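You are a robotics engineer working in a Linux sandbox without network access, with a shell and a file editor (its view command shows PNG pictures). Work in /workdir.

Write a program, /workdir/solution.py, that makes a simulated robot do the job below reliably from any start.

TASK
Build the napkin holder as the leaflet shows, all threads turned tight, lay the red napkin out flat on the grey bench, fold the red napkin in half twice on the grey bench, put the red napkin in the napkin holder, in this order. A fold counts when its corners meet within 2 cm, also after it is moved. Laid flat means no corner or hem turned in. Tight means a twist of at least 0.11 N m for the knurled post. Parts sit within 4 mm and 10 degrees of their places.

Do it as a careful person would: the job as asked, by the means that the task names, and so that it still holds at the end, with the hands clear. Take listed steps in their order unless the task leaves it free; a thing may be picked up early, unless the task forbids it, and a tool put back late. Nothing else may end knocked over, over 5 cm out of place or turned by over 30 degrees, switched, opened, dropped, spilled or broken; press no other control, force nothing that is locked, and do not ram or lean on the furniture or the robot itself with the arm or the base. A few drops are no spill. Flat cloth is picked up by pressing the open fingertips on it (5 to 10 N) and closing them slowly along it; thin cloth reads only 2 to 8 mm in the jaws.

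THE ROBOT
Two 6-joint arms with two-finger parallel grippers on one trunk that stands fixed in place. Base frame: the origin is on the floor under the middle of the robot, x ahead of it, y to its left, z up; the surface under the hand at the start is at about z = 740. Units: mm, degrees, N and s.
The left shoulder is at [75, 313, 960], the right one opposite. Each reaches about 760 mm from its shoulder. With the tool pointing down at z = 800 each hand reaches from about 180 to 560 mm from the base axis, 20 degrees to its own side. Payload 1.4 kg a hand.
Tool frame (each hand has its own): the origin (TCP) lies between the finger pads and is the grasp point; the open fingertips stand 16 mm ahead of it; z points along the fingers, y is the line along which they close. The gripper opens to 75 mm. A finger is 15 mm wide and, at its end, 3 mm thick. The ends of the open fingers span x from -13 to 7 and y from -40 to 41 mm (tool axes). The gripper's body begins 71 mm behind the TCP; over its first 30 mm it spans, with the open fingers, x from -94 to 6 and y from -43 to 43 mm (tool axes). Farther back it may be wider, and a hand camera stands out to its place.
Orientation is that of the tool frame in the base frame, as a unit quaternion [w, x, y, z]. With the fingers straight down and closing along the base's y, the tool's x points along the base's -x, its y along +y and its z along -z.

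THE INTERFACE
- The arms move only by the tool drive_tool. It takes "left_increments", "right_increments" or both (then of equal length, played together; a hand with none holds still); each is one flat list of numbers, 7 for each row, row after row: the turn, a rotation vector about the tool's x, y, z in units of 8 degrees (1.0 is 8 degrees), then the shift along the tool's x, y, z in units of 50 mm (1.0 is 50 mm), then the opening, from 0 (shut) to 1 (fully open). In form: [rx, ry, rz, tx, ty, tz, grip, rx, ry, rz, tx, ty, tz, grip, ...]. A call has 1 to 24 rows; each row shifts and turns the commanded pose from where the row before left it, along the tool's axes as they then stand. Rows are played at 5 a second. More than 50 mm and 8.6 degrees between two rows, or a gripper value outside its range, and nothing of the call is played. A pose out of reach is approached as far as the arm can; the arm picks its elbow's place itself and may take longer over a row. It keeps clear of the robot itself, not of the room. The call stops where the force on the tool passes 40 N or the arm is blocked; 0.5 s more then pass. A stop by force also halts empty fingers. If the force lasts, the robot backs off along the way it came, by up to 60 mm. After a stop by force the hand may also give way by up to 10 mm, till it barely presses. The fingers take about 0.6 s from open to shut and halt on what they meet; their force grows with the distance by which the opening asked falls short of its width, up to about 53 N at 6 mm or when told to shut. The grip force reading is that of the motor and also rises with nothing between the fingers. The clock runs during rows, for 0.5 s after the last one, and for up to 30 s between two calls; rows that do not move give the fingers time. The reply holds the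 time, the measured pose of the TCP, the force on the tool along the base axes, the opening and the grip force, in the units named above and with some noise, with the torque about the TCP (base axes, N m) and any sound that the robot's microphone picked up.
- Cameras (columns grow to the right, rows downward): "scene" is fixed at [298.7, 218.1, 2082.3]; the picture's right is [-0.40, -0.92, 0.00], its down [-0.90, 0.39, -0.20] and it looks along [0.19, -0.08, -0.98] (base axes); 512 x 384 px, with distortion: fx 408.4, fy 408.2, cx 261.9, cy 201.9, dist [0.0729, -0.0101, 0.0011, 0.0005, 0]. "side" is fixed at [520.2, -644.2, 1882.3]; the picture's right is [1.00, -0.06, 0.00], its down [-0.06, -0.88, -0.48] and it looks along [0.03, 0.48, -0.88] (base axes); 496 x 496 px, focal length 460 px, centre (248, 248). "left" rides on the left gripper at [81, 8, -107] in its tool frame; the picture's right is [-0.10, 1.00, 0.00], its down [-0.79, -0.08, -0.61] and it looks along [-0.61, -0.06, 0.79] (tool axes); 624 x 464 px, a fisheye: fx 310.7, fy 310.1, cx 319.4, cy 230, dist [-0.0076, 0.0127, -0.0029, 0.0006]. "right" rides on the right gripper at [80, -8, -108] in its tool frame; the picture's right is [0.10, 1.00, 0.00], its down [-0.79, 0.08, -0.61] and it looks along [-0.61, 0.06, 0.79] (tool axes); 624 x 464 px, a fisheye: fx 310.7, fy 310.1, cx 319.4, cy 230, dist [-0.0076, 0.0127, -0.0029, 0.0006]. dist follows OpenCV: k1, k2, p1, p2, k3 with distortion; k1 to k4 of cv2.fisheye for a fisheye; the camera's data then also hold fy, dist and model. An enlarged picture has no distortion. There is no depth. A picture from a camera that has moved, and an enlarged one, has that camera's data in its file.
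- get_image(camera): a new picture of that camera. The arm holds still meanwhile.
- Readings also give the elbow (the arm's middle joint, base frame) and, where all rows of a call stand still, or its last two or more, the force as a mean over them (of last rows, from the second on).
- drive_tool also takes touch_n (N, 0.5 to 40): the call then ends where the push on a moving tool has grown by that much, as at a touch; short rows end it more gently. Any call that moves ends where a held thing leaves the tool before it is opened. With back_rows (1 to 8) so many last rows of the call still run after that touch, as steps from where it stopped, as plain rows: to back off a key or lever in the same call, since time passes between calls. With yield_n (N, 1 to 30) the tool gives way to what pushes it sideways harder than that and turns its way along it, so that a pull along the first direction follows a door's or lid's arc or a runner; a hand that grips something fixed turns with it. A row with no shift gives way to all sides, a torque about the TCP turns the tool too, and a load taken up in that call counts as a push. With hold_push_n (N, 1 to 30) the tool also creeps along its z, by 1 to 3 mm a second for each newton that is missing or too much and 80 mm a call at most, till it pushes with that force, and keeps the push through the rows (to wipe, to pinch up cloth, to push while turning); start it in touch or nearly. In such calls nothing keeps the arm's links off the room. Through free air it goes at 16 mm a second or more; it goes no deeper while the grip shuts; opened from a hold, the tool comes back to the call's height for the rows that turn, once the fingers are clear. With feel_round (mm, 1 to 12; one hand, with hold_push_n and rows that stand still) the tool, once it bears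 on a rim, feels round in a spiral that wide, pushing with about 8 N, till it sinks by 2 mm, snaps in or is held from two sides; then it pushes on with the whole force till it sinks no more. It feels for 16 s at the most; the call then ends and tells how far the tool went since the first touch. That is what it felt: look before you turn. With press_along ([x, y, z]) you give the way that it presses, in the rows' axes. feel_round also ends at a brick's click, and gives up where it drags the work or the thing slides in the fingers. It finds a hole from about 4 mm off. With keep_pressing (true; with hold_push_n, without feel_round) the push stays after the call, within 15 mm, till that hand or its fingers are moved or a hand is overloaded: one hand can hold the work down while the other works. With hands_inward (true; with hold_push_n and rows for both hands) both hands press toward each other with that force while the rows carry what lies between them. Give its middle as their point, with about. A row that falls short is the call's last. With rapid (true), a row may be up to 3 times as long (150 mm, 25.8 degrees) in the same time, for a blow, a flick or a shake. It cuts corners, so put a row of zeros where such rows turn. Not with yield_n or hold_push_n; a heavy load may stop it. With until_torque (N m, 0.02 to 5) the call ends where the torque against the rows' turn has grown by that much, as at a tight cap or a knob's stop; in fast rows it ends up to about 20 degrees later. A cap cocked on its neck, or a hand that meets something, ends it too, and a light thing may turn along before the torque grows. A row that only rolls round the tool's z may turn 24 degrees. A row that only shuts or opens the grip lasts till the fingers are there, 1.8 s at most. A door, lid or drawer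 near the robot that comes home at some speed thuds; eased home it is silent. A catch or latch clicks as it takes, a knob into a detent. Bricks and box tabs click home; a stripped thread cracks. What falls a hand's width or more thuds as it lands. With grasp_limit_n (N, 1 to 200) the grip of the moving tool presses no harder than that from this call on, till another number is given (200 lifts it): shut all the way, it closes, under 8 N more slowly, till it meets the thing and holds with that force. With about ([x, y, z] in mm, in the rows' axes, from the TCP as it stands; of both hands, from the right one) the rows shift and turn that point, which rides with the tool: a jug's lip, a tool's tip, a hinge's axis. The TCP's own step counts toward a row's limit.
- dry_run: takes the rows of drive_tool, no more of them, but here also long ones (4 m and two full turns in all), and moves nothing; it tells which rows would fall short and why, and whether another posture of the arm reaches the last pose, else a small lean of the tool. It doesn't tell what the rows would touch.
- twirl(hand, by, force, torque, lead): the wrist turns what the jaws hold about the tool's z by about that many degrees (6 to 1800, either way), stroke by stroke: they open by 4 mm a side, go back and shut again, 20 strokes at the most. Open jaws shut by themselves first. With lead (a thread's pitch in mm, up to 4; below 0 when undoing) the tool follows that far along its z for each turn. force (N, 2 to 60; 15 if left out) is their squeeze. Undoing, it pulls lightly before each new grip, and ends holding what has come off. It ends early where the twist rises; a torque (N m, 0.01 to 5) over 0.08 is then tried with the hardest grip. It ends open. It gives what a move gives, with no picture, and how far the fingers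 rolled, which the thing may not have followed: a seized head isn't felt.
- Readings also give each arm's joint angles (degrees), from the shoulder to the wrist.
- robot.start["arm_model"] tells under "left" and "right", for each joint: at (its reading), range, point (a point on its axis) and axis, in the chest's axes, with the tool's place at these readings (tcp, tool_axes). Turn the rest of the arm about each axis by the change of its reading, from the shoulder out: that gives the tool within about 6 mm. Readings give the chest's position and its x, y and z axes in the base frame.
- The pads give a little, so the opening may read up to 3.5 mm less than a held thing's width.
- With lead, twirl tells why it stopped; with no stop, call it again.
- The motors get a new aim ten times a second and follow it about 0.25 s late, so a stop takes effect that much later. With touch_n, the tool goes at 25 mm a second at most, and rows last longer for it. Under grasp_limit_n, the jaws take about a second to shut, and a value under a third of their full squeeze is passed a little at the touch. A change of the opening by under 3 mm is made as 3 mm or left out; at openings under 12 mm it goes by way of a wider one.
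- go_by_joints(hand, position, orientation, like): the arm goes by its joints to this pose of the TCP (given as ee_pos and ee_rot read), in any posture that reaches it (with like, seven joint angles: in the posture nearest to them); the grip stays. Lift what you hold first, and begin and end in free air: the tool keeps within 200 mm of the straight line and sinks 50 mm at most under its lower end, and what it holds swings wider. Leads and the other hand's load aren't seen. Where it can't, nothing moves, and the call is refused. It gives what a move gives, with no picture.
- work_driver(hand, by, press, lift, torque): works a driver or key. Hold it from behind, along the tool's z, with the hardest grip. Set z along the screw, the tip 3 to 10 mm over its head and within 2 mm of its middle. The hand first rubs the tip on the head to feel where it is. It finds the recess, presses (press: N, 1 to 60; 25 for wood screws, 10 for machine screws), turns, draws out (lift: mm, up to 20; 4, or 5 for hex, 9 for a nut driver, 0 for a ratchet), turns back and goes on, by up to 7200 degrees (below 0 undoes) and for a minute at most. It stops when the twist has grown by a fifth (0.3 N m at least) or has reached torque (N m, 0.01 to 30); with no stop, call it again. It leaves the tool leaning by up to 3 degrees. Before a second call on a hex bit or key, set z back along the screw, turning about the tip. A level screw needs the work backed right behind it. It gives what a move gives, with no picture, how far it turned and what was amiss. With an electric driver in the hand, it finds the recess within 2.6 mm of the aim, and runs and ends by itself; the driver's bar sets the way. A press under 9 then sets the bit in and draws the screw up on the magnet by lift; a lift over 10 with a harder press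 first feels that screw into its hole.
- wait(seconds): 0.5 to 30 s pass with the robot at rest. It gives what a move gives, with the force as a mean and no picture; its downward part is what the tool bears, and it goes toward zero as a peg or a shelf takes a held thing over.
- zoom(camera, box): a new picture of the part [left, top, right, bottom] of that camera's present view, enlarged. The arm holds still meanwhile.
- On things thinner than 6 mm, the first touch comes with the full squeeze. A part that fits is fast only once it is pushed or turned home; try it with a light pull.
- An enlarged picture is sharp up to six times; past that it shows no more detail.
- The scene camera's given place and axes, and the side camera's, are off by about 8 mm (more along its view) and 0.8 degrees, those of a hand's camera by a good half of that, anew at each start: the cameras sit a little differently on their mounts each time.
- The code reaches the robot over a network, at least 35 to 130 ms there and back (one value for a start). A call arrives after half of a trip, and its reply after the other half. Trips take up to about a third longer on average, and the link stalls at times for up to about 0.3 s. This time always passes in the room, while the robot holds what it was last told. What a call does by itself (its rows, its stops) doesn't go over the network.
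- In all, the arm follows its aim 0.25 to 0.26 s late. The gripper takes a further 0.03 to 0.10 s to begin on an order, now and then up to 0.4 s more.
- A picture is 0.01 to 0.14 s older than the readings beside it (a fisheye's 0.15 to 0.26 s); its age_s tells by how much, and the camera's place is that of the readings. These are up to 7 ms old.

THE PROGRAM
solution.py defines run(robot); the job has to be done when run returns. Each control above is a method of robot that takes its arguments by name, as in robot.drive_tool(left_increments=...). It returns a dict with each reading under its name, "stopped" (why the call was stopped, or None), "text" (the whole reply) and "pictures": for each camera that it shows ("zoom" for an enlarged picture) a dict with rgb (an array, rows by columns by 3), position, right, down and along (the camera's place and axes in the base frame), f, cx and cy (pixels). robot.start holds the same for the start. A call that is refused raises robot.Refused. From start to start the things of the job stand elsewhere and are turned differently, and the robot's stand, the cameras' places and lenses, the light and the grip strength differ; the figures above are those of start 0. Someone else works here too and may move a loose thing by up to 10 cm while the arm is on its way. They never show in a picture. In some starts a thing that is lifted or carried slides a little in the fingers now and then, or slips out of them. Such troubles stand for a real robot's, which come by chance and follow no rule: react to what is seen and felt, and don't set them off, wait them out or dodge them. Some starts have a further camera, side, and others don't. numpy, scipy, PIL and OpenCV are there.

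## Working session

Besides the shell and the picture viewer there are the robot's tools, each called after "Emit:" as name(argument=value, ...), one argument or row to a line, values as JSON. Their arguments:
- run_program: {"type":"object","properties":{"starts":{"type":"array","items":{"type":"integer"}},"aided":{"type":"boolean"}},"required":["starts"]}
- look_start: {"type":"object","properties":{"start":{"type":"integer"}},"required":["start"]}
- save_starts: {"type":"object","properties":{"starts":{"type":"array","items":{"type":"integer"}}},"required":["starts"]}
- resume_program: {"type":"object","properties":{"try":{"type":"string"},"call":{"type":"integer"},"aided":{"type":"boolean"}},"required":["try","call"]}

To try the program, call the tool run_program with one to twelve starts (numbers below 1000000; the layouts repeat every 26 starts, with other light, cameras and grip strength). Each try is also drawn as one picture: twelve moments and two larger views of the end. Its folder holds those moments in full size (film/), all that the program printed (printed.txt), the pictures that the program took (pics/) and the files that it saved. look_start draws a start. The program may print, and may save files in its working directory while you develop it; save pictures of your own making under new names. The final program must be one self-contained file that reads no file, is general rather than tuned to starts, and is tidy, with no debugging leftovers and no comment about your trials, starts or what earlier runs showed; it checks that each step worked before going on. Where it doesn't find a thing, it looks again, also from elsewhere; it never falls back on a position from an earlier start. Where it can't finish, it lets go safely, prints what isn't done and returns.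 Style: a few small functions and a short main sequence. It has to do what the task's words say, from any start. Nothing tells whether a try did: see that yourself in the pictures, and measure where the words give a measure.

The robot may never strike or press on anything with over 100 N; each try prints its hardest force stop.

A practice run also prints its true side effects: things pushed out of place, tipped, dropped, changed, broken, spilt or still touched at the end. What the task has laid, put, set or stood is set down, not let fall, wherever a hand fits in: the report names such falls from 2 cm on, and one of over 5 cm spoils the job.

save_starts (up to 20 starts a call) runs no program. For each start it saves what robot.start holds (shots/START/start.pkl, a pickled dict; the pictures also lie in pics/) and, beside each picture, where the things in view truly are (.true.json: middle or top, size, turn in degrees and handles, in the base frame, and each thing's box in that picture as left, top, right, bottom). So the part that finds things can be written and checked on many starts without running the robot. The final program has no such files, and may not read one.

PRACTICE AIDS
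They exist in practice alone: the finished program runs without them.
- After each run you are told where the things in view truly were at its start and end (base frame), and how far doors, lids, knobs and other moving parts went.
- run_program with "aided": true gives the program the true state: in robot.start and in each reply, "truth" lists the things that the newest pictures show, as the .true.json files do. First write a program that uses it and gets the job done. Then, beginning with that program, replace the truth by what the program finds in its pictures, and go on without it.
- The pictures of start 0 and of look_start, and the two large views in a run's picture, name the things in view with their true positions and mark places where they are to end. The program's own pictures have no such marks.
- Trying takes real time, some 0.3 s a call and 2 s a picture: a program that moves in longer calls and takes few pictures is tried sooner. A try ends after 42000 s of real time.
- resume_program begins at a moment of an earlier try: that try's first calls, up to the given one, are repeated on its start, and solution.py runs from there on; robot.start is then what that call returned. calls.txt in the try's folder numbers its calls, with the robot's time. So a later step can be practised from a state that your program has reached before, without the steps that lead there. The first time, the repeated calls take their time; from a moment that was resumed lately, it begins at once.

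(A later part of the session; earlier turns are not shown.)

```bash
cd /workdir && cat src/h_handling.py
```

```text
# ---------------------------------------------------------------- carrying the napkin
# Pinches hold the ends of a ridge. A ridge's pose has y along the ridge and x toward the cloth that trails.

PINCH_OPENING = 42.0
HEM_INSET, SIDE_INSET = 7.0 + PINCH_OPENING / 2, 11.0  # from the hems to the middle of a pinch, along and across its closing way
PLEAT, JAM = 1.1, 4.5  # closer jaws hold no pleat, and wider ones have jammed on a pleat with a flat top
LEANS = np.arange(0, 101, 2.5)

# Where a ridge goes as the hanging cloth is pulled out: back and up from its last place, and the fingers' lean toward the cloth.
# It waits at the hang, goes through the swing at a stop per row, and slowly through the touchdown. Then the jaws open by `parting`.
# `rise` gives the shares of the way to the hang that are gone at half height, at full height, and later.
Pull = collections.namedtuple("Pull", "hang swing touchdown parting rise", defaults=[(0.2, 0.4, 0.7)])
HEM_PULL = Pull([(359, 355, 40), (359, 335, 40)], [(231, 297, 36), (124, 202, 25), (39, 91, 12)], [(-10, 44, 7), (-20, 29, 5), (-10, 10, 3), (0, 2, 0)], 55)
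ROUGH_PULL = Pull([(290, 372, 0), (290, 352, 0)], [(175, 325, 0), (80, 240, -5), (22, 130, -12), (5, 50, -15)], [(0, 13, -15)], 55)
FOLD_PULL = Pull([(245, 208, 22), (245, 188, 22)], [(165, 168, 22), (100, 100, 24), (58, 46, 27)], [(28, 17, 30), (0, 10, 30)], 18)
STOW_PULL = Pull([(180, 228, 18), (180, 190, 18)], [(120, 165, 18), (66, 100, 18), (32, 46, 20)], [(12, 17, 20), (0, 8, 20)], 18, (0.05, 0.15, 0.6))


def within_reach(hand, tools, most=14.0, slack=5.0):
    """The tool poses, leaning outward about the fingertips as far as the reach needs, by `most` from one to the next."""
    tips = tools[:, :3, 3] + tools[:, :3, :3] @ FINGERTIPS
    axes = unit(np.cross((tips - shoulder(hand.side)) * [1, 1, 0], Z))

    def leant(leans):
        turns = Rotation.from_rotvec((axes * leans[..., None]).reshape(-1, 3), degrees=True).as_matrix()
        out = np.tile(tools, (len(leans), 1, 1, 1))
        out[..., :3, :3] = turns.reshape(len(leans), -1, 3, 3) @ tools[:, :3, :3]
        out[..., :3, 3] = tips - out[..., :3, :3] @ FINGERTIPS
        return out

    room = hand.slack(leant(LEANS[:, None]))
    need = LEANS[np.argmax(room >= np.minimum(slack, room.max(0)), 0)]
    order = np.arange(len(need))
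    return leant((need - most * np.abs(order[:, None] - order)).max(1)[None])[0], need


def sweep(rig, stops, step=30.0, **options):
    """Move hands together through poses, given as equally long lists."""
    paths = {hand: [] for hand in stops}
    last = {hand: hand.aim for hand in stops}
    for goals in zip(*stops.values()):
        count = max(len(hand.line(goal, step, last[hand])) for hand, goal in zip(stops, goals))
        for hand, goal in zip(stops, goals):
            paths[hand] += [(blend(last[hand], goal, (i + 1) / count), hand.opening) for i in range(count)]
            last[hand] = goal
    return rig.drive(paths, **options)


def bench_room(room, points, overhang=0.0):
    """How far points of the bench top are from its edges and from the things on it."""
    edges = (BENCH_SIZE / 2 + overhang - np.abs(carry(inv(room.bench), points)[..., :2])).min(-1)
    things = room.clutter + [Block(room.holder, (HOLDER_HALF, HOLDER_HALF, 99)), Block(room.board, (*BOARD_HALF, 99))]
    return np.min([edges] + [block.distance(points) for block in things], 0)


def free_place(room, size, yaw, wanted, overhang=0.0):
    """A place for a rectangle of cloth, clear of other things and near a wanted point."""
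    spots = carry(turn(Z, yaw), box(*(np.linspace(-s / 2, s / 2, 11) for s in size), (0,)))
    middles = box(np.arange(300, 620, 10), np.arange(-200, 240, 10), (CLOTH_Z,))
    margins = bench_room(room, middles[:, None] + spots, overhang).min(1)
    scores = np.minimum(margins, 18 + margins / 10) - norm((middles[:, :2] - wanted) * [0.15, 0.05])
    return flat_pose(*middles[scores.argmax(), :2], yaw, CLOTH_Z)


# `skew` is that of the cloth there, to the ridge. An exact pinch is aimed by the hand's camera, and an even one has to draw in both sides alike.
# `tilt` lowers the finger that stands ahead on the closing way. At a brim the fingers lean outward with their straight sides to the cloth,
# so as to take nothing but the lower layer's hem.
Pinch = collections.namedtuple("Pinch", "place closing cost skew exact even opening press tilt brim leans",
                               defaults=(0.0, 0.0, True, False, PINCH_OPENING, 12.0, 1.5, False, (0, 10, 20, 27, 38)))


class Carry:
    """A way for the hands to take the napkin by a ridge and bring that through `stops`. `pinches` gives the choices for each of its ends."""

    roll = 0.0  # the fingers' lean toward the cloth as they take it

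    def __init__(self, room, pinches, inward, widest=0.0):
        self.room, self.grips, self.cost = room, {}, np.inf
        places = np.array([choices[0].place for choices in pinches])
        if len(places) == 2:
            inward = square_to(places[1] - places[0]) * np.sign(square_to(places[1] - places[0]) @ inward)
        self.start = flat_pose(*places.mean(0), heading(inward), level(room, places.mean(0)))
        self.span = self.width = norm(places[-1] - places[0])
        self.widest = max(widest, self.span) * (len(places) - 1)
        self.pinches = {np.sign(square_to(inward) @ (choices[0].place - places.mean(0))): choices for choices in pinches}
        self.shifts = dict.fromkeys(room.rig.hands, 0.0)

    def tools(self, hand, sign, pinch, grip, span):
        righting = swivel(Z, -pinch.skew * np.clip(np.arange(len(self.stops) - 1) / 2, 0, 1))
        tools, leans = within_reach(hand, moved(self.stops[1:] @ shift(y=sign * span / 2) @ righting @ grip, self.shifts[hand]))
        return np.r_[[self.start @ shift(y=sign * self.span / 2) @ turn(Y, -self.roll) @ grip], tools], leans

    def ways(self, hand, sign, most=9):
        """The cheapest ways in which a hand can carry one end: (cost, tool poses, pinch, grip)."""
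        found, outward = [], sign * self.start[:3, 1]
        options = [(pinch.cost + (lean / 13) ** 2, pinch, flat_pose(*pinch.place, heading(pinch.closing), level(self.room, pinch.place) + abs(lean) / 10)
                    @ turn(X, lean) @ turn(Z, yaw) @ DOWN @ pose(-FINGERTIPS))
                   for pinch in self.pinches[sign] for lean in {*pinch.leans, *np.negative(pinch.leans)} for yaw in (90, -90)]
        options = [(cost + max(0, 280 - self.span) * max(0, 0.45 + outward @ tool[:3, 2]) / 4 * abs(sign), pinch, tool)
                   for cost, pinch, tool in options if not pinch.brim or (outward @ tool[:3, [0, 2]]).max() < 0]
        for cost, pinch, tool in sorted(options, key=lambda option: option[0]):
            if len(found) < most and hand.slack(tool) > 2.5:
                grip = inv(self.start @ shift(y=sign * self.span / 2)) @ tool
                tools, leans = (np.concatenate(part) for part in zip(*[self.tools(hand, sign, pinch, grip, span) for span in {self.span, self.widest}]))
                margin = hand.slack(tools).min()
                if margin > 1:
                    margin = min(margin, self.room.clearance(hand, moved(tools, (8 + self.roll / 3) * Z), pinch.opening, other=False)[0],
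                                 self.room.clearance(hand, moved(tools[1:], 8 * Z), self.parting, other=False).min(),
                                 trunk_gap(hand, hand.pushing(tools[0], -pinch.press * Z, FINGERTIPS), hand_balls(pinch.opening)) + 11)
                if margin > 1:
                    found.append((cost + leans.max() / 6 + leans[-1] / 4 + 2 * max(0, 5 - margin), tools, pinch, grip))
        return found

    def plan(self, hand=None):
        """Choose the grips, for both hands or for the given one; the cost stays infinite where there are none."""
        hands = [hand] if hand else self.room.rig.hands
        signs = [0] if hand else [hand.side * np.sign(self.stops[:, 1, 1].sum()) for hand in hands]
        for ways in sorted(itertools.product(*map(self.ways, hands, signs)), key=lambda ways: sum(way[0] for way in ways)):
            cost = sum(way[0] for way in ways)
            if cost < self.cost and len(ways) == 2:
                gap = min(arms_apart(dict(zip(hands, tools))) for tools in zip(ways[0][1], ways[1][1]))
                cost += np.inf if gap < 6 else max(0, 20 - gap) / 3
            if cost < self.cost:
                self.cost, self.grips = cost, {hand: (sign, *way[2:]) for hand, sign, way in zip(hands, signs, ways)}
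        return self

    def turned(self, way):
        """Where a direction of the napkin points after the move."""
        return turn(Z, heading(self.stops[-1, :3, 1]) - heading(self.start[:3, 1]))[:2, :2] @ way

    def paths(self, first, last=None):
        return {hand: self.tools(hand, *grip, self.width)[0][first:last] for hand, grip in self.grips.items()}

    def approach(self, cloth, openings):
        """Bring the hands over their places, and see that the napkin still lies there."""
        require(self.grips, "the hands cannot reach the napkin")
        for hand, path in self.paths(0, 1).items():
            travel(self.room, hand, moved(backed(path[0], 25), 25 * Z), openings[hand])
        require(lies_still(self.room, cloth), "the napkin has been moved")


class Drape(Carry):
    """Pinch the napkin, lift it till it hangs, and pull it out on the bench. As the jaws open, the trailing finger stands still."""

    def __init__(self, room, pinches, inward, end, pull, widest=0.0):
        super().__init__(room, pinches, inward, widest)
        self.end, self.pull, self.parting = end, pull, pull.parting
        back, height, lean = pull.hang[0]
        lift = [blend(self.start, end @ shift(back), share) @ shift(z=z) @ turn(Y, -share * lean)
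                for share, z in zip((0, 0, *pull.rise, 1), (0, 50, 0.55 * height, *[height + 25] * 3))]
        lay = [end @ shift(x, 0, z) @ turn(Y, -lean) for x, z, lean in pull.hang + pull.swing + pull.touchdown]
        self.stops = np.array(lift + lay + [lay[-1] @ shift(-pull.parting / 2, 0, z) for z in (0, 50)])

    def held(self):
        return all(hand.width > PLEAT for hand in self.grips)

    def take(self, cloth):
        """Returns by how much the hands' own cameras corrected their places, or nothing if a hand has no hold."""
        return take_pleats(self.room.rig, cloth, {hand: (path[0], self.grips[hand][1]) for hand, path in self.paths(0, 1).items()})

    def through(self, first, last, step):
        """Go through stops; where the robot halts on the way, go on from the next one."""
        hand = next(iter(self.grips))
        for _ in range(3):
            if not sweep(self.room.rig, self.paths(first, last), step):
                break
            path = self.paths(first, last)[hand]
            first += min(len(path) - 1, norm(path[:, :3, 3] - at(hand.pose)).argmin() + 1)

    def play(self, cloth):
        rig, landing = self.room.rig, 8 + len(self.pull.swing)
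        self.approach(cloth, {hand: grip[1].opening for hand, grip in self.grips.items()})
        shifts = self.take(cloth)
        require(shifts, "a pinch did not take")
        self.shifts = shifts
        self.through(1, 6, 40)
        if self.widest > self.span and self.held():
            self.stretch()
        self.through(6, 7, 30)
        rig.update(rig.robot.wait(seconds=1.0))
        watch_hang(self)
        self.through(7, 8, 15)
        for hand in self.grips:
            hand.catch_up()
        rig.drive({hand: [(tool, 0) for tool in path] for hand, path in self.paths(8, landing).items()}, rapid=True)
        self.through(landing, -2, 14)
        print("   down", [hand.width for hand in self.grips])
        watch_down(self)
        self.leave()

    def stretch(self):
        """Move the hands apart till the soft arms begin to lag, as the cloth between them comes taut."""
        left, right = self.room.rig.hands
        lags = [norm(at(left.aim) - at(right.aim)) - norm(at(left.pose) - at(right.pose))]
        while self.width < self.widest and self.held() and lags[-1] < min(lags) + 7:
            self.width = min(self.width + 12, self.widest)
            sweep(self.room.rig, self.paths(5, 6))
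            lags.append(norm(at(left.aim) - at(right.aim)) - norm(at(left.pose) - at(right.pose)))
        self.width -= max(0, lags[-1] - min(lags) - 5)

    def leave(self):
        rig, paths, shares = self.room.rig, self.paths(-3), np.linspace(0, 1, 2 + self.parting // 15)[1:]
        opening = {hand: [(blend(*path[:2], share), share * self.parting) for share in shares] for hand, path in paths.items()}
        rising = {hand: [(blend(*path[1:], share), self.parting) for share in (0, 0.4, 1)] for hand, path in paths.items()}
        if rig.drive({hand: opening[hand] + rising[hand] for hand in paths}):
            rig.drive({hand: rising[hand][:1] * 3 + rising[hand] for hand in paths})
        rig.drive({hand: [(path[-1], max(self.parting, PINCH_OPENING))] * 2 for hand, path in paths.items()})


class Tweak(Drape):
    """Pinch a pleat beside the crease of the folded napkin, and let it go again. That draws the upper layer in farther than the lower one."""

    def __init__(self, room, pinch):
        Carry.__init__(self, room, [[pinch]], pinch.closing)
        self.parting = 24
        self.stops = np.array([self.start @ shift(x, 0, z) for x, z in ((0, 0), (-4, 4), (-4 - self.parting / 2, 4), (-4 - self.parting / 2, 50))])

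    def play(self, cloth):
        self.approach(cloth, {hand: grip[1].opening for hand, grip in self.grips.items()})
        self.shifts = self.take(cloth)
        require(self.shifts, "a pinch did not take")
        self.through(1, 2, 10)
        self.leave()


class Scoop(Drape):
    """Take a folded napkin by its last fold: the lower finger skims the bench and gets under the fold as the jaws shut."""

    roll = 28.0
    bite = ((-8, 30), (-2, 26), (4, 20), (8, 14), (10, 0), (10, 0), (10, 0))  # the lower fingertip's way from the fold, and the opening

    def take(self, cloth):
        rig, paths, shifts = self.room.rig, self.paths(0, 1), dict.fromkeys(self.grips, np.zeros(3))

        def tool(hand, ahead, opening, rise):
            return moved(paths[hand][0], self.start[:3, :3] @ (ahead * X + turn(Y, -self.roll)[:3, 0] * max(opening, 3) / 2 + rise * Z) + shifts[hand])

        sweep(rig, {hand: [tool(hand, *self.bite[0], 8)] for hand in paths}, 20)
        rig.settle({hand: tool(hand, *self.bite[0], 8) for hand in paths}, 2.0, 1)
        shifts = {hand: seen_shift(hand, cloth, self.grips[hand][1].place, shifts[hand]) for hand in paths}
        rig.settle({hand: tool(hand, *self.bite[0], 4) for hand in paths}, 1.3, 3)
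        lags = {hand: at(hand.aim) - at(tool(hand, *self.bite[0], 4)) for hand in paths}
        watch_pinch(rig, 'before')
        rig.drive({hand: [(hand.pushing(moved(tool(hand, *self.bite[0], rise), lags[hand]), -force * Z, FINGERTIPS), hand.opening)
                          for rise, force in ((2, 0), (0, 0), (-2, 0.5), (-3, 1.5), (-3, 2))] for hand in paths})
        floors = {hand: np.clip((carry(hand.pose, FINGERTIPS) - carry(tool(hand, *self.bite[0], 0), FINGERTIPS))[2], -5, 5) for hand in paths}
        print("   floors", floors.values(), [(carry(hand.pose, FINGERTIPS) - carry(tool(hand, *self.bite[0], 0), FINGERTIPS)) for hand in paths])
        rows = {hand: [(moved(tool(hand, *step, floors[hand]), lags[hand]), step[1]) for step in self.bite] for hand in paths}
        stop = rig.drive(rows)
        if stop:
            rig.drive({hand: rows[hand][-4:] for hand in paths})
        wait_for_squeeze(rig, paths)
        print("   scooped", stop and stop[:60], [hand.width for hand in paths])
        watch_pinch(rig, 'shut')
        self.shifts, bites = shifts, {hand: [moved(hand.pose, 4 * Z)] for hand in paths}
        if self.held():
            self.through(1, 2, 25)
        if not self.held():
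            sweep(rig, bites, 15)
        return shifts if self.held() else {}


class Slide(Carry):
    """Press a fingertip of each hand on the napkin at two spots, and move these on the bench: both by a motion, or apart till they are `widest`."""

    parting = 0

    def __init__(self, room, spots, motion=np.eye(4), widest=0.0):
        along = unit(spots[1] - spots[0])
        pinches = [[Pinch(spot, turn(Z, by)[:2, :2] @ along, opening=0, press=6) for by in range(0, 180, 30)] for spot in spots]
        super().__init__(room, pinches, square_to(along), widest)
        shares = np.linspace(0, 1, 2 + int(apart(self.start, motion @ self.start)[1] / 5))
        self.stops = np.array([blend(self.start, motion @ self.start, share) for share in shares])

    def play(self, cloth):
        rig, paths = self.room.rig, self.paths(0)
        self.approach(cloth, dict.fromkeys(paths, 0))
        for width in np.arange(self.widest, self.span, -8)[::-1]:
            self.width = width
            paths = {hand: [*paths[hand], *path] for hand, path in self.paths(-1).items()}
        sweep(rig, {hand: [moved(path[0], 6 * Z)] for hand, path in paths.items()}, 20)
        rig.settle({hand: moved(path[0], 6 * Z) for hand, path in paths.items()}, 2.0, 1)

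        def pressed(hand, index, by, share=1.0):
            return hand.pushing(moved(paths[hand][index], by), -share * self.grips[hand][1].press * Z, FINGERTIPS), 0

        steps = [(0, 3 * Z, 0), (0, 0, 0), (0, 0, 0.3), (0, 0, 0.7), *((i, 0) for i in range(len(paths[rig.left])))]
        if not rig.drive({hand: [pressed(hand, *step) for step in steps] for hand in paths}):
            lags = {hand: np.clip(carry(path[-1], FINGERTIPS) - carry(hand.pose, FINGERTIPS), -18, 18) * [1, 1, 0] for hand, path in paths.items()}
            print("   lags", [lag.round() for lag in lags.values()])
            rig.drive({hand: [pressed(hand, -1, share * lag) for share in (0.5, 1)] for hand, lag in lags.items()})
        sweep(rig, {hand: [moved(hand.pose, rise * Z) for rise in (0, 10, 50)] for hand in paths}, 20)


def watch_hang(drape):
    pass


def watch_down(drape):
    pass


def take_pleats(rig, cloth, targets):
    """Pinch, and pinch anew where the jaws are empty, jammed, or off the middle that they are to hold; returns the corrections of all hands, or of none."""
    shifts, tilts = dict.fromkeys(targets, np.zeros(3)), {hand: pinch.tilt for hand, (_, pinch) in targets.items()}
    for other_tilt in (3.0, 0.0, 1.5, 1.5):
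        pinches = {hand: pinch for hand, (_, pinch) in targets.items()}
        tools = {hand: moved(tool @ pose(FINGERTIPS) @ turn(X, tilts[hand] * np.sign(tool[:2, 1] @ pinch.closing)) @ pose(-FINGERTIPS), 4 * Z)
                 for hand, (tool, pinch) in targets.items()}
        sweep(rig, {hand: [moved(tool, shifts[hand])] for hand, tool in tools.items()}, 20)
        rig.settle({hand: moved(tool, shifts[hand]) for hand, tool in tools.items()}, 2.0, 1)
        shifts.update({hand: seen_shift(hand, cloth, pinch.place, shifts[hand]) for hand, pinch in pinches.items() if pinch.exact})
        if any(hand.slack(moved(tool, shifts[hand])) < 0 for hand, tool in tools.items()):
            break
        rig.settle({hand: moved(tool, shifts[hand]) for hand, tool in tools.items()}, 1.3, 3)
        watch_pinch(rig, 'before')
        press_and_close(rig, pinches)
        watch_pinch(rig, 'shut')
        for hand, pinch in pinches.items():
            miss = off_middle(hand, cloth, pinch) if pinch.even else 0.0
            print("   pinched", hand.name, "tilt", round(tilts[hand], 1), "width", hand.width, *["miss", round(miss, 1)] * pinch.even)
            tilts[hand] = tilts[hand] - np.clip(miss / 7, -1.3, 1.3) if pinch.even else other_tilt
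            if hand.width > PLEAT and (not pinch.even or abs(miss) < 5.5 and hand.width < JAM):
                del targets[hand]
        if not targets:
            return shifts
        if all(pinch.even for pinch in pinches.values()):
            press_and_open(rig, {hand: pinches[hand] for hand in targets})
        else:
            let_go(rig, {hand: pinches[hand].opening for hand in targets}, 6)
    return {}


def watch_pinch(rig, name):
    pass


def press_through(rig, rests, pinches, steps):
    """Press the fingertips on the cloth by shares of the full press and at openings, with a jiggle that keeps the joints from sticking."""
    return rig.drive({hand: [(hand.pushing(rests[hand], -share * pinch.press * Z, FINGERTIPS) @ shift(0.6 * (i % 2)), width) for i, (share, width) in enumerate(steps(hand))]
                      for hand, pinch in pinches.items()})


def press_and_close(rig, pinches):
    rests = {hand: moved(hand.aim, -6 * Z) for hand in pinches}
    press_through(rig, rests, pinches, lambda hand: [(share, hand.opening) for share in (0, 0.3, 0.6, 1, 1)])
    if press_through(rig, rests, pinches, lambda hand: [(1, width) for width in (*np.arange(hand.opening, 11, -5)[1:], 0, 0)]):
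        press_through(rig, rests, pinches, lambda hand: [(1, hand.width)] * 2 + [(1, 0)] * 3)
    sweep(rig, {hand: [rest] for hand, rest in rests.items()}, 15)
    wait_for_squeeze(rig, pinches)


def press_and_open(rig, pinches):
    """Undo pinches, so that the cloth lies flat again."""
    rests = {hand: hand.aim for hand in pinches}
    press_through(rig, rests, pinches, lambda hand: [(0.5, width) for width in (0, 0, *np.linspace(12, pinches[hand].opening, 7), pinches[hand].opening)])
    sweep(rig, {hand: [rest, moved(rest, 8 * Z)] for hand, rest in rests.items()}, 15)


def wait_for_squeeze(rig, hands):
    for _ in range(8):
        if any(hand.squeeze < 25 and hand.width > PLEAT for hand in hands):
            rig.update(rig.robot.wait(seconds=0.7))


def let_go(rig, openings, height):
    rig.drive({hand: [(backed(hand.aim, by), width) for by, width in ((6, hand.opening), (6, opening), (6, opening), (height, opening))]
               for hand, opening in openings.items()})
```

```bash
cd /workdir && cat src/g_cloth.py
```

```text
# ---------------------------------------------------------------- seeing the napkin

NAPKIN, DIAGONAL, CLOTH_Z = 375.0, 530.0, BENCH_Z + 2
STRIPES, FIRST_STRIPE = 50.0, 38.5  # from stripe to stripe, and about how far the first is from a hem
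# A kink of the outline. `true` is near 1 at a flat corner of the napkin, and `likely` also at one of which just the plain end shows.
Tip = collections.namedtuple("Tip", "place ways angle true likely")


def redness(logs):
    """High on the napkin, low on its stripes, and about nil on grey and on wood."""
    return logs @ np.float32([1.0, -1.7, 0.7])


def square_to(way):
    return np.array([-way[1], way[0]])


def strip(start, way, steps, aside):
    """Points at steps along a way, each in a row that reaches aside."""
    return start + steps[:, None, None] * way + aside


def stripe_wave(reds, steps):
    """The stripes of a strip as a complex wave, whose angle tells where they lie."""
    profile = reds.mean(1)
    return (profile.mean() - profile) @ np.exp(2j * np.pi * steps / STRIPES)


def wave_shift(wave):
    return np.angle(wave) * STRIPES / (2 * np.pi)


class Cloth:
    """The napkin as it lies in a plan of the bench."""

    def __init__(self, plan, grey):
        self.plan, self.level, cell = plan, plan.points[0, 0, 2], plan.cell
        red = redness(plan.logs - grey)
        self.red = red = (red - np.median(red[plan.seen & (red < 0.2)])) * plan.seen
        strong = cv2.morphologyEx(np.uint8(red > 0.35), cv2.MORPH_OPEN, disc(3 / cell))
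        mask = cv2.morphologyEx(strong, cv2.MORPH_CLOSE, disc(16 / cell)) | cv2.dilate(strong, disc(16 / cell)) & (red > 0.08)
        mask = np.uint8(cv2.GaussianBlur(np.float32(mask), (0, 0), 2 / cell) > 0.7)
        contour = max(cv2.findContours(mask, cv2.RETR_EXTERNAL, cv2.CHAIN_APPROX_NONE)[0], key=cv2.contourArea, default=None)
        require(contour is not None and cv2.contourArea(contour) * cell ** 2 > 8000, "the napkin is not in sight")
        self.mask = cv2.drawContours(np.zeros_like(mask), [contour], 0, 1, -1)
        self.depth = cv2.distanceTransform(self.mask, cv2.DIST_L2, 5) * cell
        self.share = self.mask.sum() * (cell / NAPKIN) ** 2
        self.centre = plan.place(np.argwhere(self.mask).mean(0))
        line = ndimage.gaussian_filter1d(plan.place(contour[:, 0, ::-1]), 1.5, axis=0, mode="wrap")
        gone = np.r_[0, np.cumsum(norm(np.diff(line, axis=0)))]
        self.outline = np.stack([np.interp(np.arange(0, gone[-1]), gone, c) for c in line.T], -1)
        slope = sum(part * cv2.Sobel(cv2.GaussianBlur(red, (0, 0), 1.5 / cell), -1, *order) for part, order in ((1, (0, 1)), (1j, (1, 0))))
        self.weave = slope ** 4 / (np.abs(slope) ** 2 + 1e-6) * (self.depth > 5)

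    def read(self, image, points):
        cells = self.plan.cells(points)[..., ::-1]
        return sample(np.float32(image), cells.reshape(len(cells), -1, 2)).reshape(cells.shape[:-1])

    def squareness(self, where, way):
        """From -1 to 1, how well the stripes in a part of the plan run along and across a direction."""
        weave = self.weave[where]
        return (weave.sum() / complex(*unit(way)) ** 4).real / (np.abs(weave).sum() + 1e-3)

    def tips(self, arm=26):
        ahead, behind = (unit(np.roll(self.outline, s, 0) - self.outline) for s in (-arm, arm))
        angles = np.degrees(np.arccos(np.clip((ahead * behind).sum(1), -1, 1)))
        angles[self.read(self.mask, self.outline + 8 * unit(ahead + behind)) < 0.5] = 180
        return [self.tip(i, angles[i]) for i in np.flatnonzero((angles == ndimage.minimum_filter1d(angles, arm, mode="wrap")) & (angles < 155))]

    def tip(self, index, angle):
        sides = [np.take(self.outline, index + s * np.arange(8, 52), 0, mode="wrap") for s in (1, -1)]
        ways = np.array([unit(side[22:].mean(0) - side[:22].mean(0)) for side in sides])
        bent = max(np.ptp(side @ square_to(way)) for side, way in zip(sides, ways))
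        place = sides[0].mean(0) + ways[0] * np.linalg.lstsq(np.c_[ways[0], -ways[1]], sides[1].mean(0) - sides[0].mean(0), rcond=None)[0][0]
        stripes = self.squareness(norm(self.plan.points[..., :2] - place) < 70, turn(Z, 45)[:2, :2] @ ways.sum(0))
        steps = np.arange(12, 12 + STRIPES)
        tucks = [wave_shift(stripe_wave(self.read(self.red, strip(place, way, steps, steps[::4, None] * other)), steps - FIRST_STRIPE)) for way, other in (ways, ways[::-1])]
        flaws = np.array([abs(ways[0] @ ways[1]) / 0.35, bent / 7, norm(place - self.outline[index]) / 12, (1 - stripes) / 0.7, *np.divide(tucks, 9)])
        true, inside = np.exp(-(flaws ** 4).sum()), self.depth > 2.5
        plain = np.percentile(np.r_[0, self.red[inside & (norm(self.plan.points[..., :2] - self.outline[index]) < 20)]], 8) / np.percentile(self.red[inside], 75)
        return Tip(place if flaws[2] < 0.7 else self.outline[index], ways, angle, true, max(true, 1 / (1 + np.exp(1 + angle / 40 - 4.6 * plain))))

    def rectangle(self):
        """The pose of the smallest rectangle round the napkin, with y along its longer sides, and its size."""
        middle, size, angle = cv2.minAreaRect(np.float32(self.outline))
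        return flat_pose(*middle, angle + 90 * (size[0] > size[1])), np.sort(size)

    def side(self, way):
        """The rectangle's axis that is nearest to a direction, its middle, and its half size along that axis."""
        frame, size = self.rectangle()
        axis = np.abs(way @ frame[:2, :2]).argmax()
        return frame[:2, axis] * np.sign(frame[:2, axis] @ way), at(frame)[:2], size[axis] / 2

    def edge(self, near, outward):
        """Where a line through a point near the outline leaves the napkin."""
        line = near + np.arange(25, -60, -0.5)[:, None] * outward
        return line[np.argmax(self.read(self.mask, line) > 0.5)]

    def bow(self, a, b):
        """How far the outline strays from the straight line between two of its points."""
        return norm(np.linspace(a, b, 24)[:, None] - self.outline).min(1).max()

    def margin(self, way, aside=0.0):
        """The wave of the top layer's stripes, counted inward from the edge that lies in a direction. It moves on by as much as a lower layer sticks out."""
        (outward, middle, half), steps = self.side(way), np.arange(22, 22 + 2 * STRIPES)
        edge = self.edge(middle + half * outward + aside * square_to(outward), outward)
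        return stripe_wave(self.read(self.red, strip(edge, -outward, steps, np.arange(-15, 16, 3)[:, None] * square_to(outward))), steps)


def level(room, place):
    """The height of cloth that lies at a place, on the bench or in the holder."""
    return CLOTH_Z + HOLDER_TOP * within(np.r_[place, 0], room.holder, HOLDER_HALF)


def find_napkin(room):
    """Look at the napkin from above, with the hands out of the way."""
    park(room, *room.rig.hands)
    wide = room.rig.overview()
    rough = Cloth(bench_plan(room, wide, CLOTH_Z, 2.0), room.grey)
    low, high = rough.outline.min(0) - 30, rough.outline.max(0) + 30
    near = room.rig.zoom(wide, box(*zip(low, high), (CLOTH_Z,)))
    return Cloth(Plan(near, level(room, rough.centre), low, high, 1.0), room.grey)


def lies_still(room, cloth):
    """Whether no red shows from above beside the place where the napkin lay."""
    plan = bench_plan(room, room.rig.overview(), CLOTH_Z, 3.0)
    red = plan.points[cv2.erode(np.uint8((redness(plan.logs - room.grey) > 0.5) & plan.seen), disc(1)) > 0][:, :2]
    return sum(cv2.pointPolygonTest(np.float32(cloth.outline[::4]), tuple(point), True) < -10 for point in red) * plan.cell ** 2 < 1000


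def seen_shift(hand, cloth, place, guess, reach=18):
    """How far the hand's own camera finds the cloth round a place from where the plan has it."""
    view = hand.picture()
    plan = Plan(view, cloth.level, place + guess[:2] - 64, place + guess[:2] + 64, 1.0)
    valid = plan.seen & ~shaded(plan, view, place_balls(hand.pose, hand_balls(hand.width)[:-8]))
    points = np.dstack(np.mgrid[:128 + 2 * reach, :128 + 2 * reach]) + plan.low - reach - guess[:2]
    scores = cv2.matchTemplate(cloth.read(cloth.red, points), cv2.GaussianBlur(redness(plan.logs), (0, 0), 1.5), cv2.TM_CCOEFF_NORMED, mask=np.uint8(valid))
    best = np.unravel_index(np.nan_to_num(scores).argmax(), scores.shape)
    print("   seen", hand.name, reach - np.array(best), scores[best], valid.mean())
    return guess + np.r_[reach - np.array(best), 0.0] * (scores[best] > 0.75)


def off_middle(hand, cloth, pinch):
    """By the stripes in the hand's picture, how far along its closing way the shut jaws stand from the cloth's point that was to be pinched."""
    view, tip, steps = hand.picture(), carry(hand.pose, FINGERTIPS)[:2], 27 + hand.width / 2 + np.arange(STRIPES)
    aside = np.arange(0, 16, 2)[:, None] * square_to(pinch.closing) * np.sign(square_to(pinch.closing) @ (cloth.centre - pinch.place))
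    pulls = []
    for way in (pinch.closing, -pinch.closing):
        pixels = view.project(np.pad(strip(tip, way, steps, aside), [(0, 0), (0, 0), (0, 1)], constant_values=CLOTH_Z))
        seen = stripe_wave(redness(np.log(sample(view.rgb, pixels) + 20.0)), steps)
        planned = stripe_wave(cloth.read(cloth.red, strip(pinch.place, way, steps + pinch.opening / 2 - 2, aside)), steps)
        pulls.append(wave_shift(planned / seen))
    return (pulls[0] - pulls[1]) / 2
```

```bash
cd /workdir && cat tests/hooks.py tests/full0.py tests/cloth_common.py tests/t10.py dev/devtail.py dev/smoke.py st.sh
```

```text
CAP = 5100; LIMITS = {1: 30, -1: 45}
def tcs(room):
    t = things(room.rig, 'red napkin'); return np.array(t[0]['own_corners']) + room.off if t else np.zeros((4, 3))
def pair_gaps(tc): return sorted(round(float(norm(tc[a] - tc[b]))) for a, b in itertools.combinations(range(4), 2))
def state(room, frame):
    tc = tcs(room); p = carry(inv(frame), tc)
    return f'{pair_gaps(tc)[1]:3d} {pair_gaps(tc)[-1]:3d} x' + ' '.join('%4.0f' % v for v in p[:, 0]) + ' y' + ' '.join('%4.0f' % v for v in p[:, 1]) + ' z' + ' '.join('%3.0f' % v for v in p[:, 2])
def _wrap():
    g = globals(); o = dict(g)
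    def find_napkin(room):
        c = o['find_napkin'](room); z = c.view = room.rig.last_zoom; count[0] += 1; c.name = f'n{count[0]:02d}'
        z.truth = things(room.rig, 'red napkin'); z.grey = room.grey; z.off = room.off; z.level = c.level; z.holder = room.holder; keep(z, c.name)
        c.open = z.truth[0]['lies_open'] if z.truth else -1; c.tc = tcs(room); cur['c'] = c
        if 'move' in cur: print('ST laid', state(room, getattr(cur['move'], 'end', cur['move'].stops[-1])))
        if story and story[-1][0].isdigit(): return c
        checkpoint(room, c.name); clock(room, f'{c.name} open {c.open} share {c.share:.2f} size {c.rectangle()[1].round()}')
        gp = pair_gaps(c.tc)
        tell(f'{count[0]}:' + (f'{c.share * 100:.0f}%' if not z.truth else f'<{gp[-1]}>' if gp[-1] < 60 else f'({gp[0]},{gp[1]})' if gp[1] < 45 else f'{c.open * 100:.0f}') + (f'b{wave_shift(c.margin(cur["brim"][0]) / cur["brim"][1]):.0f}' if 'brim' in cur else ''))
        return c
    def persist(room, what, step, recover, most=10):
        def guarded(f):
            def call():
                hot(room.rig.robot)
                try: return f()
                except Failed as e: tell(f'[{str(e)[:28]}]'); raise
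                except Exception as e:
                    print(_tb.format_exc()); tell(f'BUG {e!r}'[:60])
                    raise Mishap('bug')
            return call
        return o['persist'](room, what, guarded(step), guarded(recover), most)
    def build_holder(room):
        o['build_holder'](room); checkpoint(room, 'built'); clock(room, 'built'); tell(f'BUILT{(_tm.time() - cur["t0"]) / 60:.0f}')
    def drag_holder(room, *a):
        tell('drag'); return o['drag_holder'](room, *a)
    def fold_and_stow(room, flat):
        tell(f'FLAT{(_tm.time() - cur["t0"]) / 60:.0f}'); o['fold_and_stow'](room, flat); tell('DONE')
    def bare_brim(room, opened, margin):
        cur['brim'] = opened, margin
        try: o['bare_brim'](room, opened, margin)
        finally: del cur['brim']
    def plan_tweak(room, cloth, opened):
        return o['plan_tweak'](room, cloth, opened, *[(14, 44, 0), (28, 36, 1.5)][start_no() % 2])
    def checker(name, index):
        def check(cloth, *ways):
            cloth.view.ways = ways; keep(cloth.view, cloth.name)
            try: o[name](cloth, *ways)
            except Failed:
                if not cloth.view.truth: raise
                tell('no')
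            expect(not cloth.view.truth or pair_gaps(cloth.tc)[index] <= LIMITS[index], name)
        return check
    def player(play):
        def wrapped(d, cloth):
            kind = {HEM_PULL[0][0]: 'H', ROUGH_PULL[0][0]: 'r', FOLD_PULL[0][0]: 'F', STOW_PULL[0][0]: 'STOW'}[d.pull[0][0]] if hasattr(d, 'pull') else 'w' if isinstance(d, Tweak) else 's' if d.widest > d.span else 'T'
            tell(kind + '*' * (len(d.grips) == 1)); cur['move'] = d; print('ST from', state(d.room, d.start), round(d.cost) if d.grips else None, at(d.start).round(), at(d.stops[-1]).round())
            cloth.view.marks = [(p[1].place - 19 * p[1].closing, p[1].place + 19 * p[1].closing) for p in d.grips.values()]; keep(cloth.view, cloth.name)
            return play(d, cloth)
        return wrapped
    Drape.play, Slide.play, Tweak.play = player(Drape.play), player(Slide.play), player(Tweak.play)
    g.update(find_napkin=find_napkin, persist=persist, build_holder=build_holder, drag_holder=drag_holder, fold_and_stow=fold_and_stow, bare_brim=bare_brim, plan_tweak=plan_tweak,
             check_first_fold=checker('check_first_fold', 1), check_second_fold=checker('check_second_fold', -1))
_wrap()
class Stop(BaseException): pass
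_hot = [_tm.time()]; story = []; count = [0]; cur = {}
def hot(robot):
    stops = open('/workdir/stop').read().split() if _os.path.exists('/workdir/stop') else []
    if str(start_no()) in stops or 'all' in stops or _tm.time() - robot.t0 > CAP: raise Stop()
    if _os.path.exists('/workdir/hot.py') and _os.path.getmtime('/workdir/hot.py') != _hot[0]:
        _hot[0] = _os.path.getmtime('/workdir/hot.py'); exec(compile(open('/workdir/hot.py').read(), 'hot.py', 'exec'), globals()); print('[hot]'); return True
_zoom = Rig.zoom
def _zoom2(s, *a, **k):
    s.last_zoom = _zoom(s, *a, **k); return s.last_zoom
Rig.zoom = _zoom2
def tell(s):
    story.append(s); print('STORY', s); open('story.txt', 'w').write(' '.join(story) + f' | {(_tm.time() - cur["t0"]) / 60:.0f}min\n')
_survey = survey
def survey(room):
    _survey(room); robot = room.rig.robot; cur['room'] = room
    d = [(at(p) - t['centre'])[:2] for n, p in (('napkin holder', room.holder), ('rail board', room.board)) for t in robot.truth if t['name'] == n and 'centre' in t]
    room.off = np.r_[np.mean(d, 0), 0] if d else np.zeros(3); checkpoint(room, 'surveyed'); clock(room, 'surveyed')
_run = run
@guard
def run(robot):
    cur['t0'] = robot.t0
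    try: hot(robot); _run(robot)
    except Stop: tell('STOPPED')
    finally: tell('END'); say(open('story.txt').read())
def loose_blocks(room):
    """dev: unassembled parts as obstacles, from the truth"""
    out = []
    for t in room.rig.robot.truth:
        if 'centre' in t and t['name'] in ('wire rail', 'name plate', 'knurled post'):
            half = {'wire rail': (5, 85, 72), 'name plate': (40, 5, 50), 'knurled post': (22, 22, 30)}[t['name']]
            out.append(Block(flat_pose(*(np.array(t['centre']) + room.off)[:2], t['yaw']), half))
    return out
def unbuilt(robot):
    room = surveyed(robot); park(room, *room.rig.hands); find_clutter(room); room.heap = []
    room.clutter += loose_blocks(room)
    return room
_zoom = Rig.zoom
def _zoom2(s, *a, **k):
    s.last_zoom = _zoom(s, *a, **k); return s.last_zoom
Rig.zoom = _zoom2
def look(room, name):
    c = find_napkin(room); z = room.rig.last_zoom
    z.truth = things(room.rig, 'red napkin'); z.grey = room.grey; z.off = room.off; keep(z, name); c.view = z; c.name = name
    c.open = z.truth[0]['lies_open'] if z.truth else -1; c.tc = np.array(z.truth[0]['own_corners']) + room.off if z.truth else np.zeros((4, 3))
    checkpoint(room, name); clock(room, f'{name} open {c.open} share {c.share:.2f}')
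    return c
def mark(c, d):
    p = [g[1].place for g in d.grips.values()]; c.view.marks = [(p[0], p[-1])] + [(g[1].place - 19 * g[1].closing, g[1].place + 19 * g[1].closing) for g in d.grips.values()]; keep(c.view, c.name)
    print('   plan', round(d.cost), [(h.name, at(t[0])[:2].round().tolist(), round(heading(t[0][:3, 0])), [round(float(np.degrees(np.arccos(np.clip(-p[2, 2], -1, 1))))) for p in t[[0, 6, -1]]]) for h, t in {h: d.tools(h, *g, d.span)[0] for h, g in d.grips.items()}.items()], at(d.end).round())
def gaps(tc): return [round(float(norm(tc[a] - tc[b]))) for a, b in itertools.combinations(range(4), 2)]
def relink(room):
    for p in room.parts: p.kind = {'post': POST, 'rail': RAIL}.get(p.kind.name, PLATE); p.balls = p.kind.balls
tag = ['']
def snap(room, name, cams):
    for cam in cams:
        if cam == 'side' and cam not in room.rig.robot.start['pictures'] and not getattr(room, 'side', True): continue
        try: v = room.rig.picture(cam) if cam == 'side' else getattr(room.rig, cam).picture()
        except Exception: continue
        v.truth = things(room.rig, 'red napkin'); v.off = room.off; v.hands = [(h.pose, h.width) for h in room.rig.hands]; keep(v, f'{tag[0]}_{name}_{cam}')
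def offs(d, tc):
    """corners in the frame of the drape's end, rounded"""
    return carry(inv(d.end), tc).round().astype(int).tolist() if len(tc) else None
def tcs(room):
    t = things(room.rig, 'red napkin'); return np.array(t[0]['own_corners']) + room.off if t else np.zeros((0, 3))
def watch_hang(d):
    if tag[0][:1] in 'fs': snap(d.room, 'hang', ['side']); print('   hang', offs(d, tcs(d.room)))
def watch_down(d):
    if tag[0][:1] in 'fs': snap(d.room, 'down', ['side']); print('   down', offs(d, tcs(d.room)))
def pair_gaps(tc): return sorted(gaps(tc))
def folds(room, c, story):
    room.mishaps = 0; tag[0] = 'f1'
    d = plan_fold(room, c); mark(c, d); d.play(c)
    c = look(room, 'f1'); story.append(f'f1 {pair_gaps(c.tc)[:2]} {c.rectangle()[1].round()}'); print('   laid', offs(d, c.tc))
    return fold2(room, c, story)
def fold2(room, c, story):
    s = plan_turn(room, c); s.play(c)
    c = look(room, 't'); story.append(f't {pair_gaps(c.tc)[:2]}'); tag[0] = 'f2'
    d = plan_fold(room, c, s.opened); mark(c, d); d.width -= 4; d.play(c)
    c = look(room, 'f2'); story.append(f'f2 {pair_gaps(c.tc)[-1]} {c.rectangle()[1].round()}'); print('   laid', offs(d, c.tc))
    return c
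def stow_test(room, c, story, k, opened, into=None):
    tag[0] = f's{k}'; held = unit(c.tc.mean(0)[:2] - c.centre) * (1 if opened else -1)
    d = plan_stow(room, c, held, flat_pose(390, 0, 0, CLOTH_Z) if into is None else into); mark(c, d); d.play(c)
    c = look(room, f's{k}'); story.append(f'{"O" if opened else "C"} {pair_gaps(c.tc)[-1]} {c.rectangle()[1].round()}'); print('   laid', offs(d, c.tc))
    return c
def run_no(): return int(_os.getcwd().split('/')[-1].split('_')[0])
def state(room, frame, fresh=True):
    if fresh: room.rig.robot.get_image(camera='scene')
    tc = tcs(room); p = carry(inv(frame), tc)
    return f'{pair_gaps(tc)[1]:3d} {pair_gaps(tc)[-1]:3d} x' + ' '.join('%4.0f' % v for v in p[:, 0]) + ' y' + ' '.join('%4.0f' % v for v in p[:, 1]) + ' z' + ' '.join('%3.0f' % v for v in p[:, 2])
def watch_hang(d): pass
def watch_pinch(rig, name): pass
def watch_down(d): pass
def brims(c, opened):
    opened, middle, half = c.side(opened)
    return [round(float(wave_shift(c.margin(middle + half * opened + s * square_to(opened), opened) * np.exp(-2j * np.pi * 37.5 / 50))), 1) for s in (-150, -100, -50, 0, 50, 100, 150)]
def go(room, c, d, name):
    tag[0] = name; require(d.grips, 'no grips ' + name); say(name, state(room, d.start, False), round(d.cost))
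    d.play(c); c = look(room, name); say(' laid', state(room, getattr(d, 'end', d.start), False)); return c
def check_first_fold(*a): pass
def rescoop(room, c, inward, opened):
    pinches = crease_pinches(c, inward, opened)
    middle = free_place(room, (NAPKIN / 2, NAPKIN / 2 + 40), heading(room.bench[:, 0]), (400, 10))
    return Scoop(room, [[p] for p in pinches], -pinches[0].closing, middle @ shift(-72), STOW_PULL).plan()
def rest(room, c, opened):
    s = plan_turn(room, c, opened); s.play(c); c = look(room, 't'); opened = s.turned(opened); say(' brims', brims(c, opened))
    d = plan_second_fold(room, c, opened); c = go(room, c, d, 'f2')
    if pair_gaps(c.tc)[-1] < 30: go(room, c, rescoop(room, c, d.end[:2, 0], d.turned(opened)), 's')
def chain(room, c):
    d = plan_first_fold(room, c); c = go(room, c, d, 'f1'); opened = d.end[:2, 0]; say(' brims', brims(c, opened))
    c = go(room, c, plan_tweak(room, c, opened), 'w'); say(' brims', brims(c, opened))
    rest(room, c, opened)
@guard
def run(robot):
    room, _ = restore(robot, f'090_start{start_no()}', {3: 73, 2: 71}[start_no()]); relink(room)
    for h in room.rig.hands: h.squeeze = 0
    chain(room, look(room, 'flat'))


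import pickle as _pk, time as _tm
np.set_printoptions(precision=1, suppress=True, linewidth=170)
class _Log:
    """dev wrapper: records every call"""
    def __init__(s, robot):
        s._r = robot; s.start = robot.start; s.Refused = robot.Refused; s.n = 0; s.last = robot.start; s.truth = robot.start.get('truth', [])
        s.f = open('calls.pkl', 'wb'); _pk.dump(('start', {}, robot.start), s.f); s.t0 = _tm.time()
    def __getattr__(s, name):
        def call(**k):
            r = getattr(s._r, name)(**k); s.n += 1; s.last = r
            if 'truth' in r: s.truth = r['truth']
            _pk.dump((name, k, r), s.f); s.f.flush()
            if r.get('stopped'): print('   [%d stopped] %s' % (s.n, r['stopped'][:150]))
            for key in r:
                if 'sound' in key or 'heard' in key: print('   [%d %s] %s' % (s.n, key, r[key]))
            return r
        return call
def things(rig, name):
    return [t for t in rig.robot.truth if t['name'] == name]
class _P(_pk.Pickler):
    def persistent_id(s, o):
        if isinstance(o, _Log): return 'robot'
        if isinstance(o, type) and globals().get(o.__name__) is o: return 'G:' + o.__name__
    def reducer_override(s, o):
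        if globals().get(type(o).__name__) is type(o) and not isinstance(o, (_Log, tuple)):
            d = dict(o.__dict__)
            if isinstance(o, View): d['tones'] = {}
            return (object.__new__, (type(o),), d)
        return NotImplemented
def checkpoint(room, name, extra=None):
    n = room.rig.robot.n
    with open(f'ck_{n}.pkl', 'wb') as f: _P(f).dump((room, extra, n))
    print(f'[checkpoint {name}: call {n}]')
def restore(robot, run, n):
    class U(_pk.Unpickler):
        def persistent_load(s, i): return robot if i == 'robot' else globals()[i[2:]]
    room, extra, robot.n = U(open(f'/workdir/runs/{run}/ck_{n}.pkl', 'rb')).load()
    return room, extra
def keep(view, name):
    cv2.imwrite(name + '.png', view.rgb[..., ::-1])
    d = {k: v for k, v in view.__dict__.items() if k not in ('tones', 'hand')}; d['hand'] = view.hand.name if view.hand else None
    _pk.dump(d, open(name + '.pk', 'wb'))
import os as _os
def start_no(): return int(_os.getcwd().split('start')[-1].split('_')[0])
def surveyed(robot):
    """dev: survey with cache per start number"""
    path = f'/workdir/cache/{start_no()}.pkl'
    room = Room(robot); rig = room.rig
    if _os.path.exists(path):
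        d = _pk.load(open(path, 'rb'))
        room.bench, room.holder, room.board, rig.scene_pose = d['room']
        for h in rig.hands: h.offsets, h.base, h.mount = d[h.name]
        for h in rig.hands: h.follow(h.arc(rest_pose(h)) + [rest_pose(h)])
    else:
        survey(room)
        _pk.dump({'room': (room.bench, room.holder, room.board, rig.scene_pose), **{h.name: (h.offsets, h.base, h.mount) for h in rig.hands}}, open(path, 'wb'))
    robot.get_image(camera='scene')
    t = [t for t in robot.truth if t['name'] == 'napkin holder' and 'centre' in t]
    b = [t for t in robot.truth if t['name'] == 'rail board']
    room.off = np.zeros(3)
    if t: room.off[:2] = (at(room.holder) - t[0]['centre'])[:2] if not b else ((at(room.holder) - t[0]['centre'] + at(room.board) - b[0]['centre']) / 2)[:2]
    return room
def true_corners(room):
    room.rig.robot.get_image(camera='scene')
    n = things(room.rig, 'red napkin')[0]
    return np.array(n['own_corners']) + room.off, n['lies_open']
def see(room, name=None, low=(180, -330), high=(760, 400)):
    rig = room.rig; v = rig.overview()
    if not hasattr(room, 'grey'):
        P = Plan(v, 740, (0, -900), (1000, 600), 10.0); room.grey = np.median(P.logs[P.seen & within(P.points, room.bench, BENCH_SIZE / 2)], 0)
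    z = rig.zoom(v, box((low[0], high[0]), (low[1], high[1]), (740,)))
    z.truth = [t for t in rig.robot.truth if t['name'] == 'red napkin']; z.grey = room.grey; z.off = room.off
    if name: keep(z, name)
    return Cloth(room, z)
def clock(room, what):
    print(f'{what}: sim {room.rig.reply["time"]:.0f} real {_tm.time() - room.rig.robot.t0:.0f} call {room.rig.robot.n}')
import traceback as _tb, builtins as _bi
_logf = open('log.txt', 'w')
def print(*a, **k):
    _bi.print(*a, file=_logf, flush=True)
def say(*a):
    print(*a); _bi.print(*a)
def guard(f):
    def run(robot):
        try: f(_Log(robot))
        except Exception as e:
            print(_tb.format_exc()); say('EXC', repr(e)[:150], [f'{x.name}:{x.lineno}' for x in _tb.extract_tb(e.__traceback__)[-4:]])
    return run
_tn = [0]
def trace(sights, name):
    sights = sights if isinstance(sights, list) else [sights]
    for v in {id(s.view): s.view for s in sights}.values():
        im = v.rgb.copy()
        for s in sights:
            if s.view is not v: continue
            for u in v.pixels(s.contour(4.0)[0]): cv2.circle(im, tuple(int(a * 16) for a in u), 14, (255, 0, 255), -1, cv2.LINE_AA, 4)
            if len(s.rays):
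                for u, o in zip(v.pixels(s.rays), np.abs(s.misses()) < 2.5 * s.noise): cv2.circle(im, tuple(int(a * 16) for a in u), 14, (0, 255, 0) if o else (255, 0, 0), -1, cv2.LINE_AA, 4)
        cv2.putText(im, f'{_tn[0]} {name}', (4, v.size[1] - 8), 0, 0.7, (255, 255, 0), 2)
        cv2.imwrite(f't{_tn[0]:03d}.jpg', im[..., ::-1]); print(f'   t{_tn[0]} {name}'); _tn[0] += 1
def truth_of(room, part):
    name = {'post': 'knurled post', 'rail': 'wire rail'}.get(part.kind.name, part.kind.name)
    c = [t for t in things(room.rig, name) if 'centre' in t]
    if not c: return 'no truth'
    t = min(c, key=lambda t: norm(t['centre'] - part.middle))
    return f"err {part.middle - t['centre'] - getattr(room, 'off', 0)} tilt {np.degrees(np.arccos(part.pose[2, 2])):.0f}/{t['tilt']}"
def truth_at(room, part, seat):
    name = {'post': 'knurled post', 'rail': 'wire rail'}.get(part.kind.name, part.kind.name)
    c = [t for t in things(room.rig, name) if 'centre' in t]; H = [t for t in things(room.rig, 'napkin holder') if 'centre' in t]
    if not c or not H: return 'no truth'
    t = min(c, key=lambda t: norm(t['centre'] - part.middle)); H = flat_pose(*H[0]['centre'][:2], H[0]['yaw'])
    S = min(H @ part.seat @ part.kind.turns, key=lambda s: apart(s, seat)[1])
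    return f"E {carry(inv(seat), part.middle) - carry(inv(S), t['centre'])} tilt {np.degrees(np.arccos((inv(seat) @ part.pose)[2, 2])):.0f}/{t['tilt']}"
from fake import *
room=setup('152_start3',167,(2.5,2.5,0.,2.5,8.,2.5,2.5,2.5,2.5,2.5,2.5,2.5))
lib.off_middle=lambda *a: 1.0
A,B='144_start3','152_start3'
feed([(A,'flat'),(A,'flat'),(A,'f1'),(A,'f1'),(B,'w'),(B,'w'),(B,'t'),(B,'f2'),(B,'s')])
lib.move_holder=lambda room,*a: setattr(room,'holder',flat_pose(468,-250,17))
try: fold_and_stow(room,spread(room,False))
except Failed as e: print('Failed',e)
run='141_start26'; room=setup(run,built(run)); room.heap=[]
op=Slide.play
def sp(s,c): print('  slide',round(s.span),round(s.widest),[g[1].press for g in s.grips.values()]); op(s,c)
Slide.play=sp
dp=Drape.play
def dpl(s,c): print('  drape','H' if s.pull is HEM_PULL else 'r',round(s.span),round(s.cost)); dp(s,c)
Drape.play=dpl
feed([(run,'n%02d'%i) for i in (1,5,6,7,8,8,8,8,13)]); lib.print=lambda *a:None
print(spread(room,False))
#!/bin/sh
cd /workdir/runs; date +%H:%M; for d in $1_start*; do echo "${d#*start}: $(cat $d/story.txt 2>/dev/null)"; done
```

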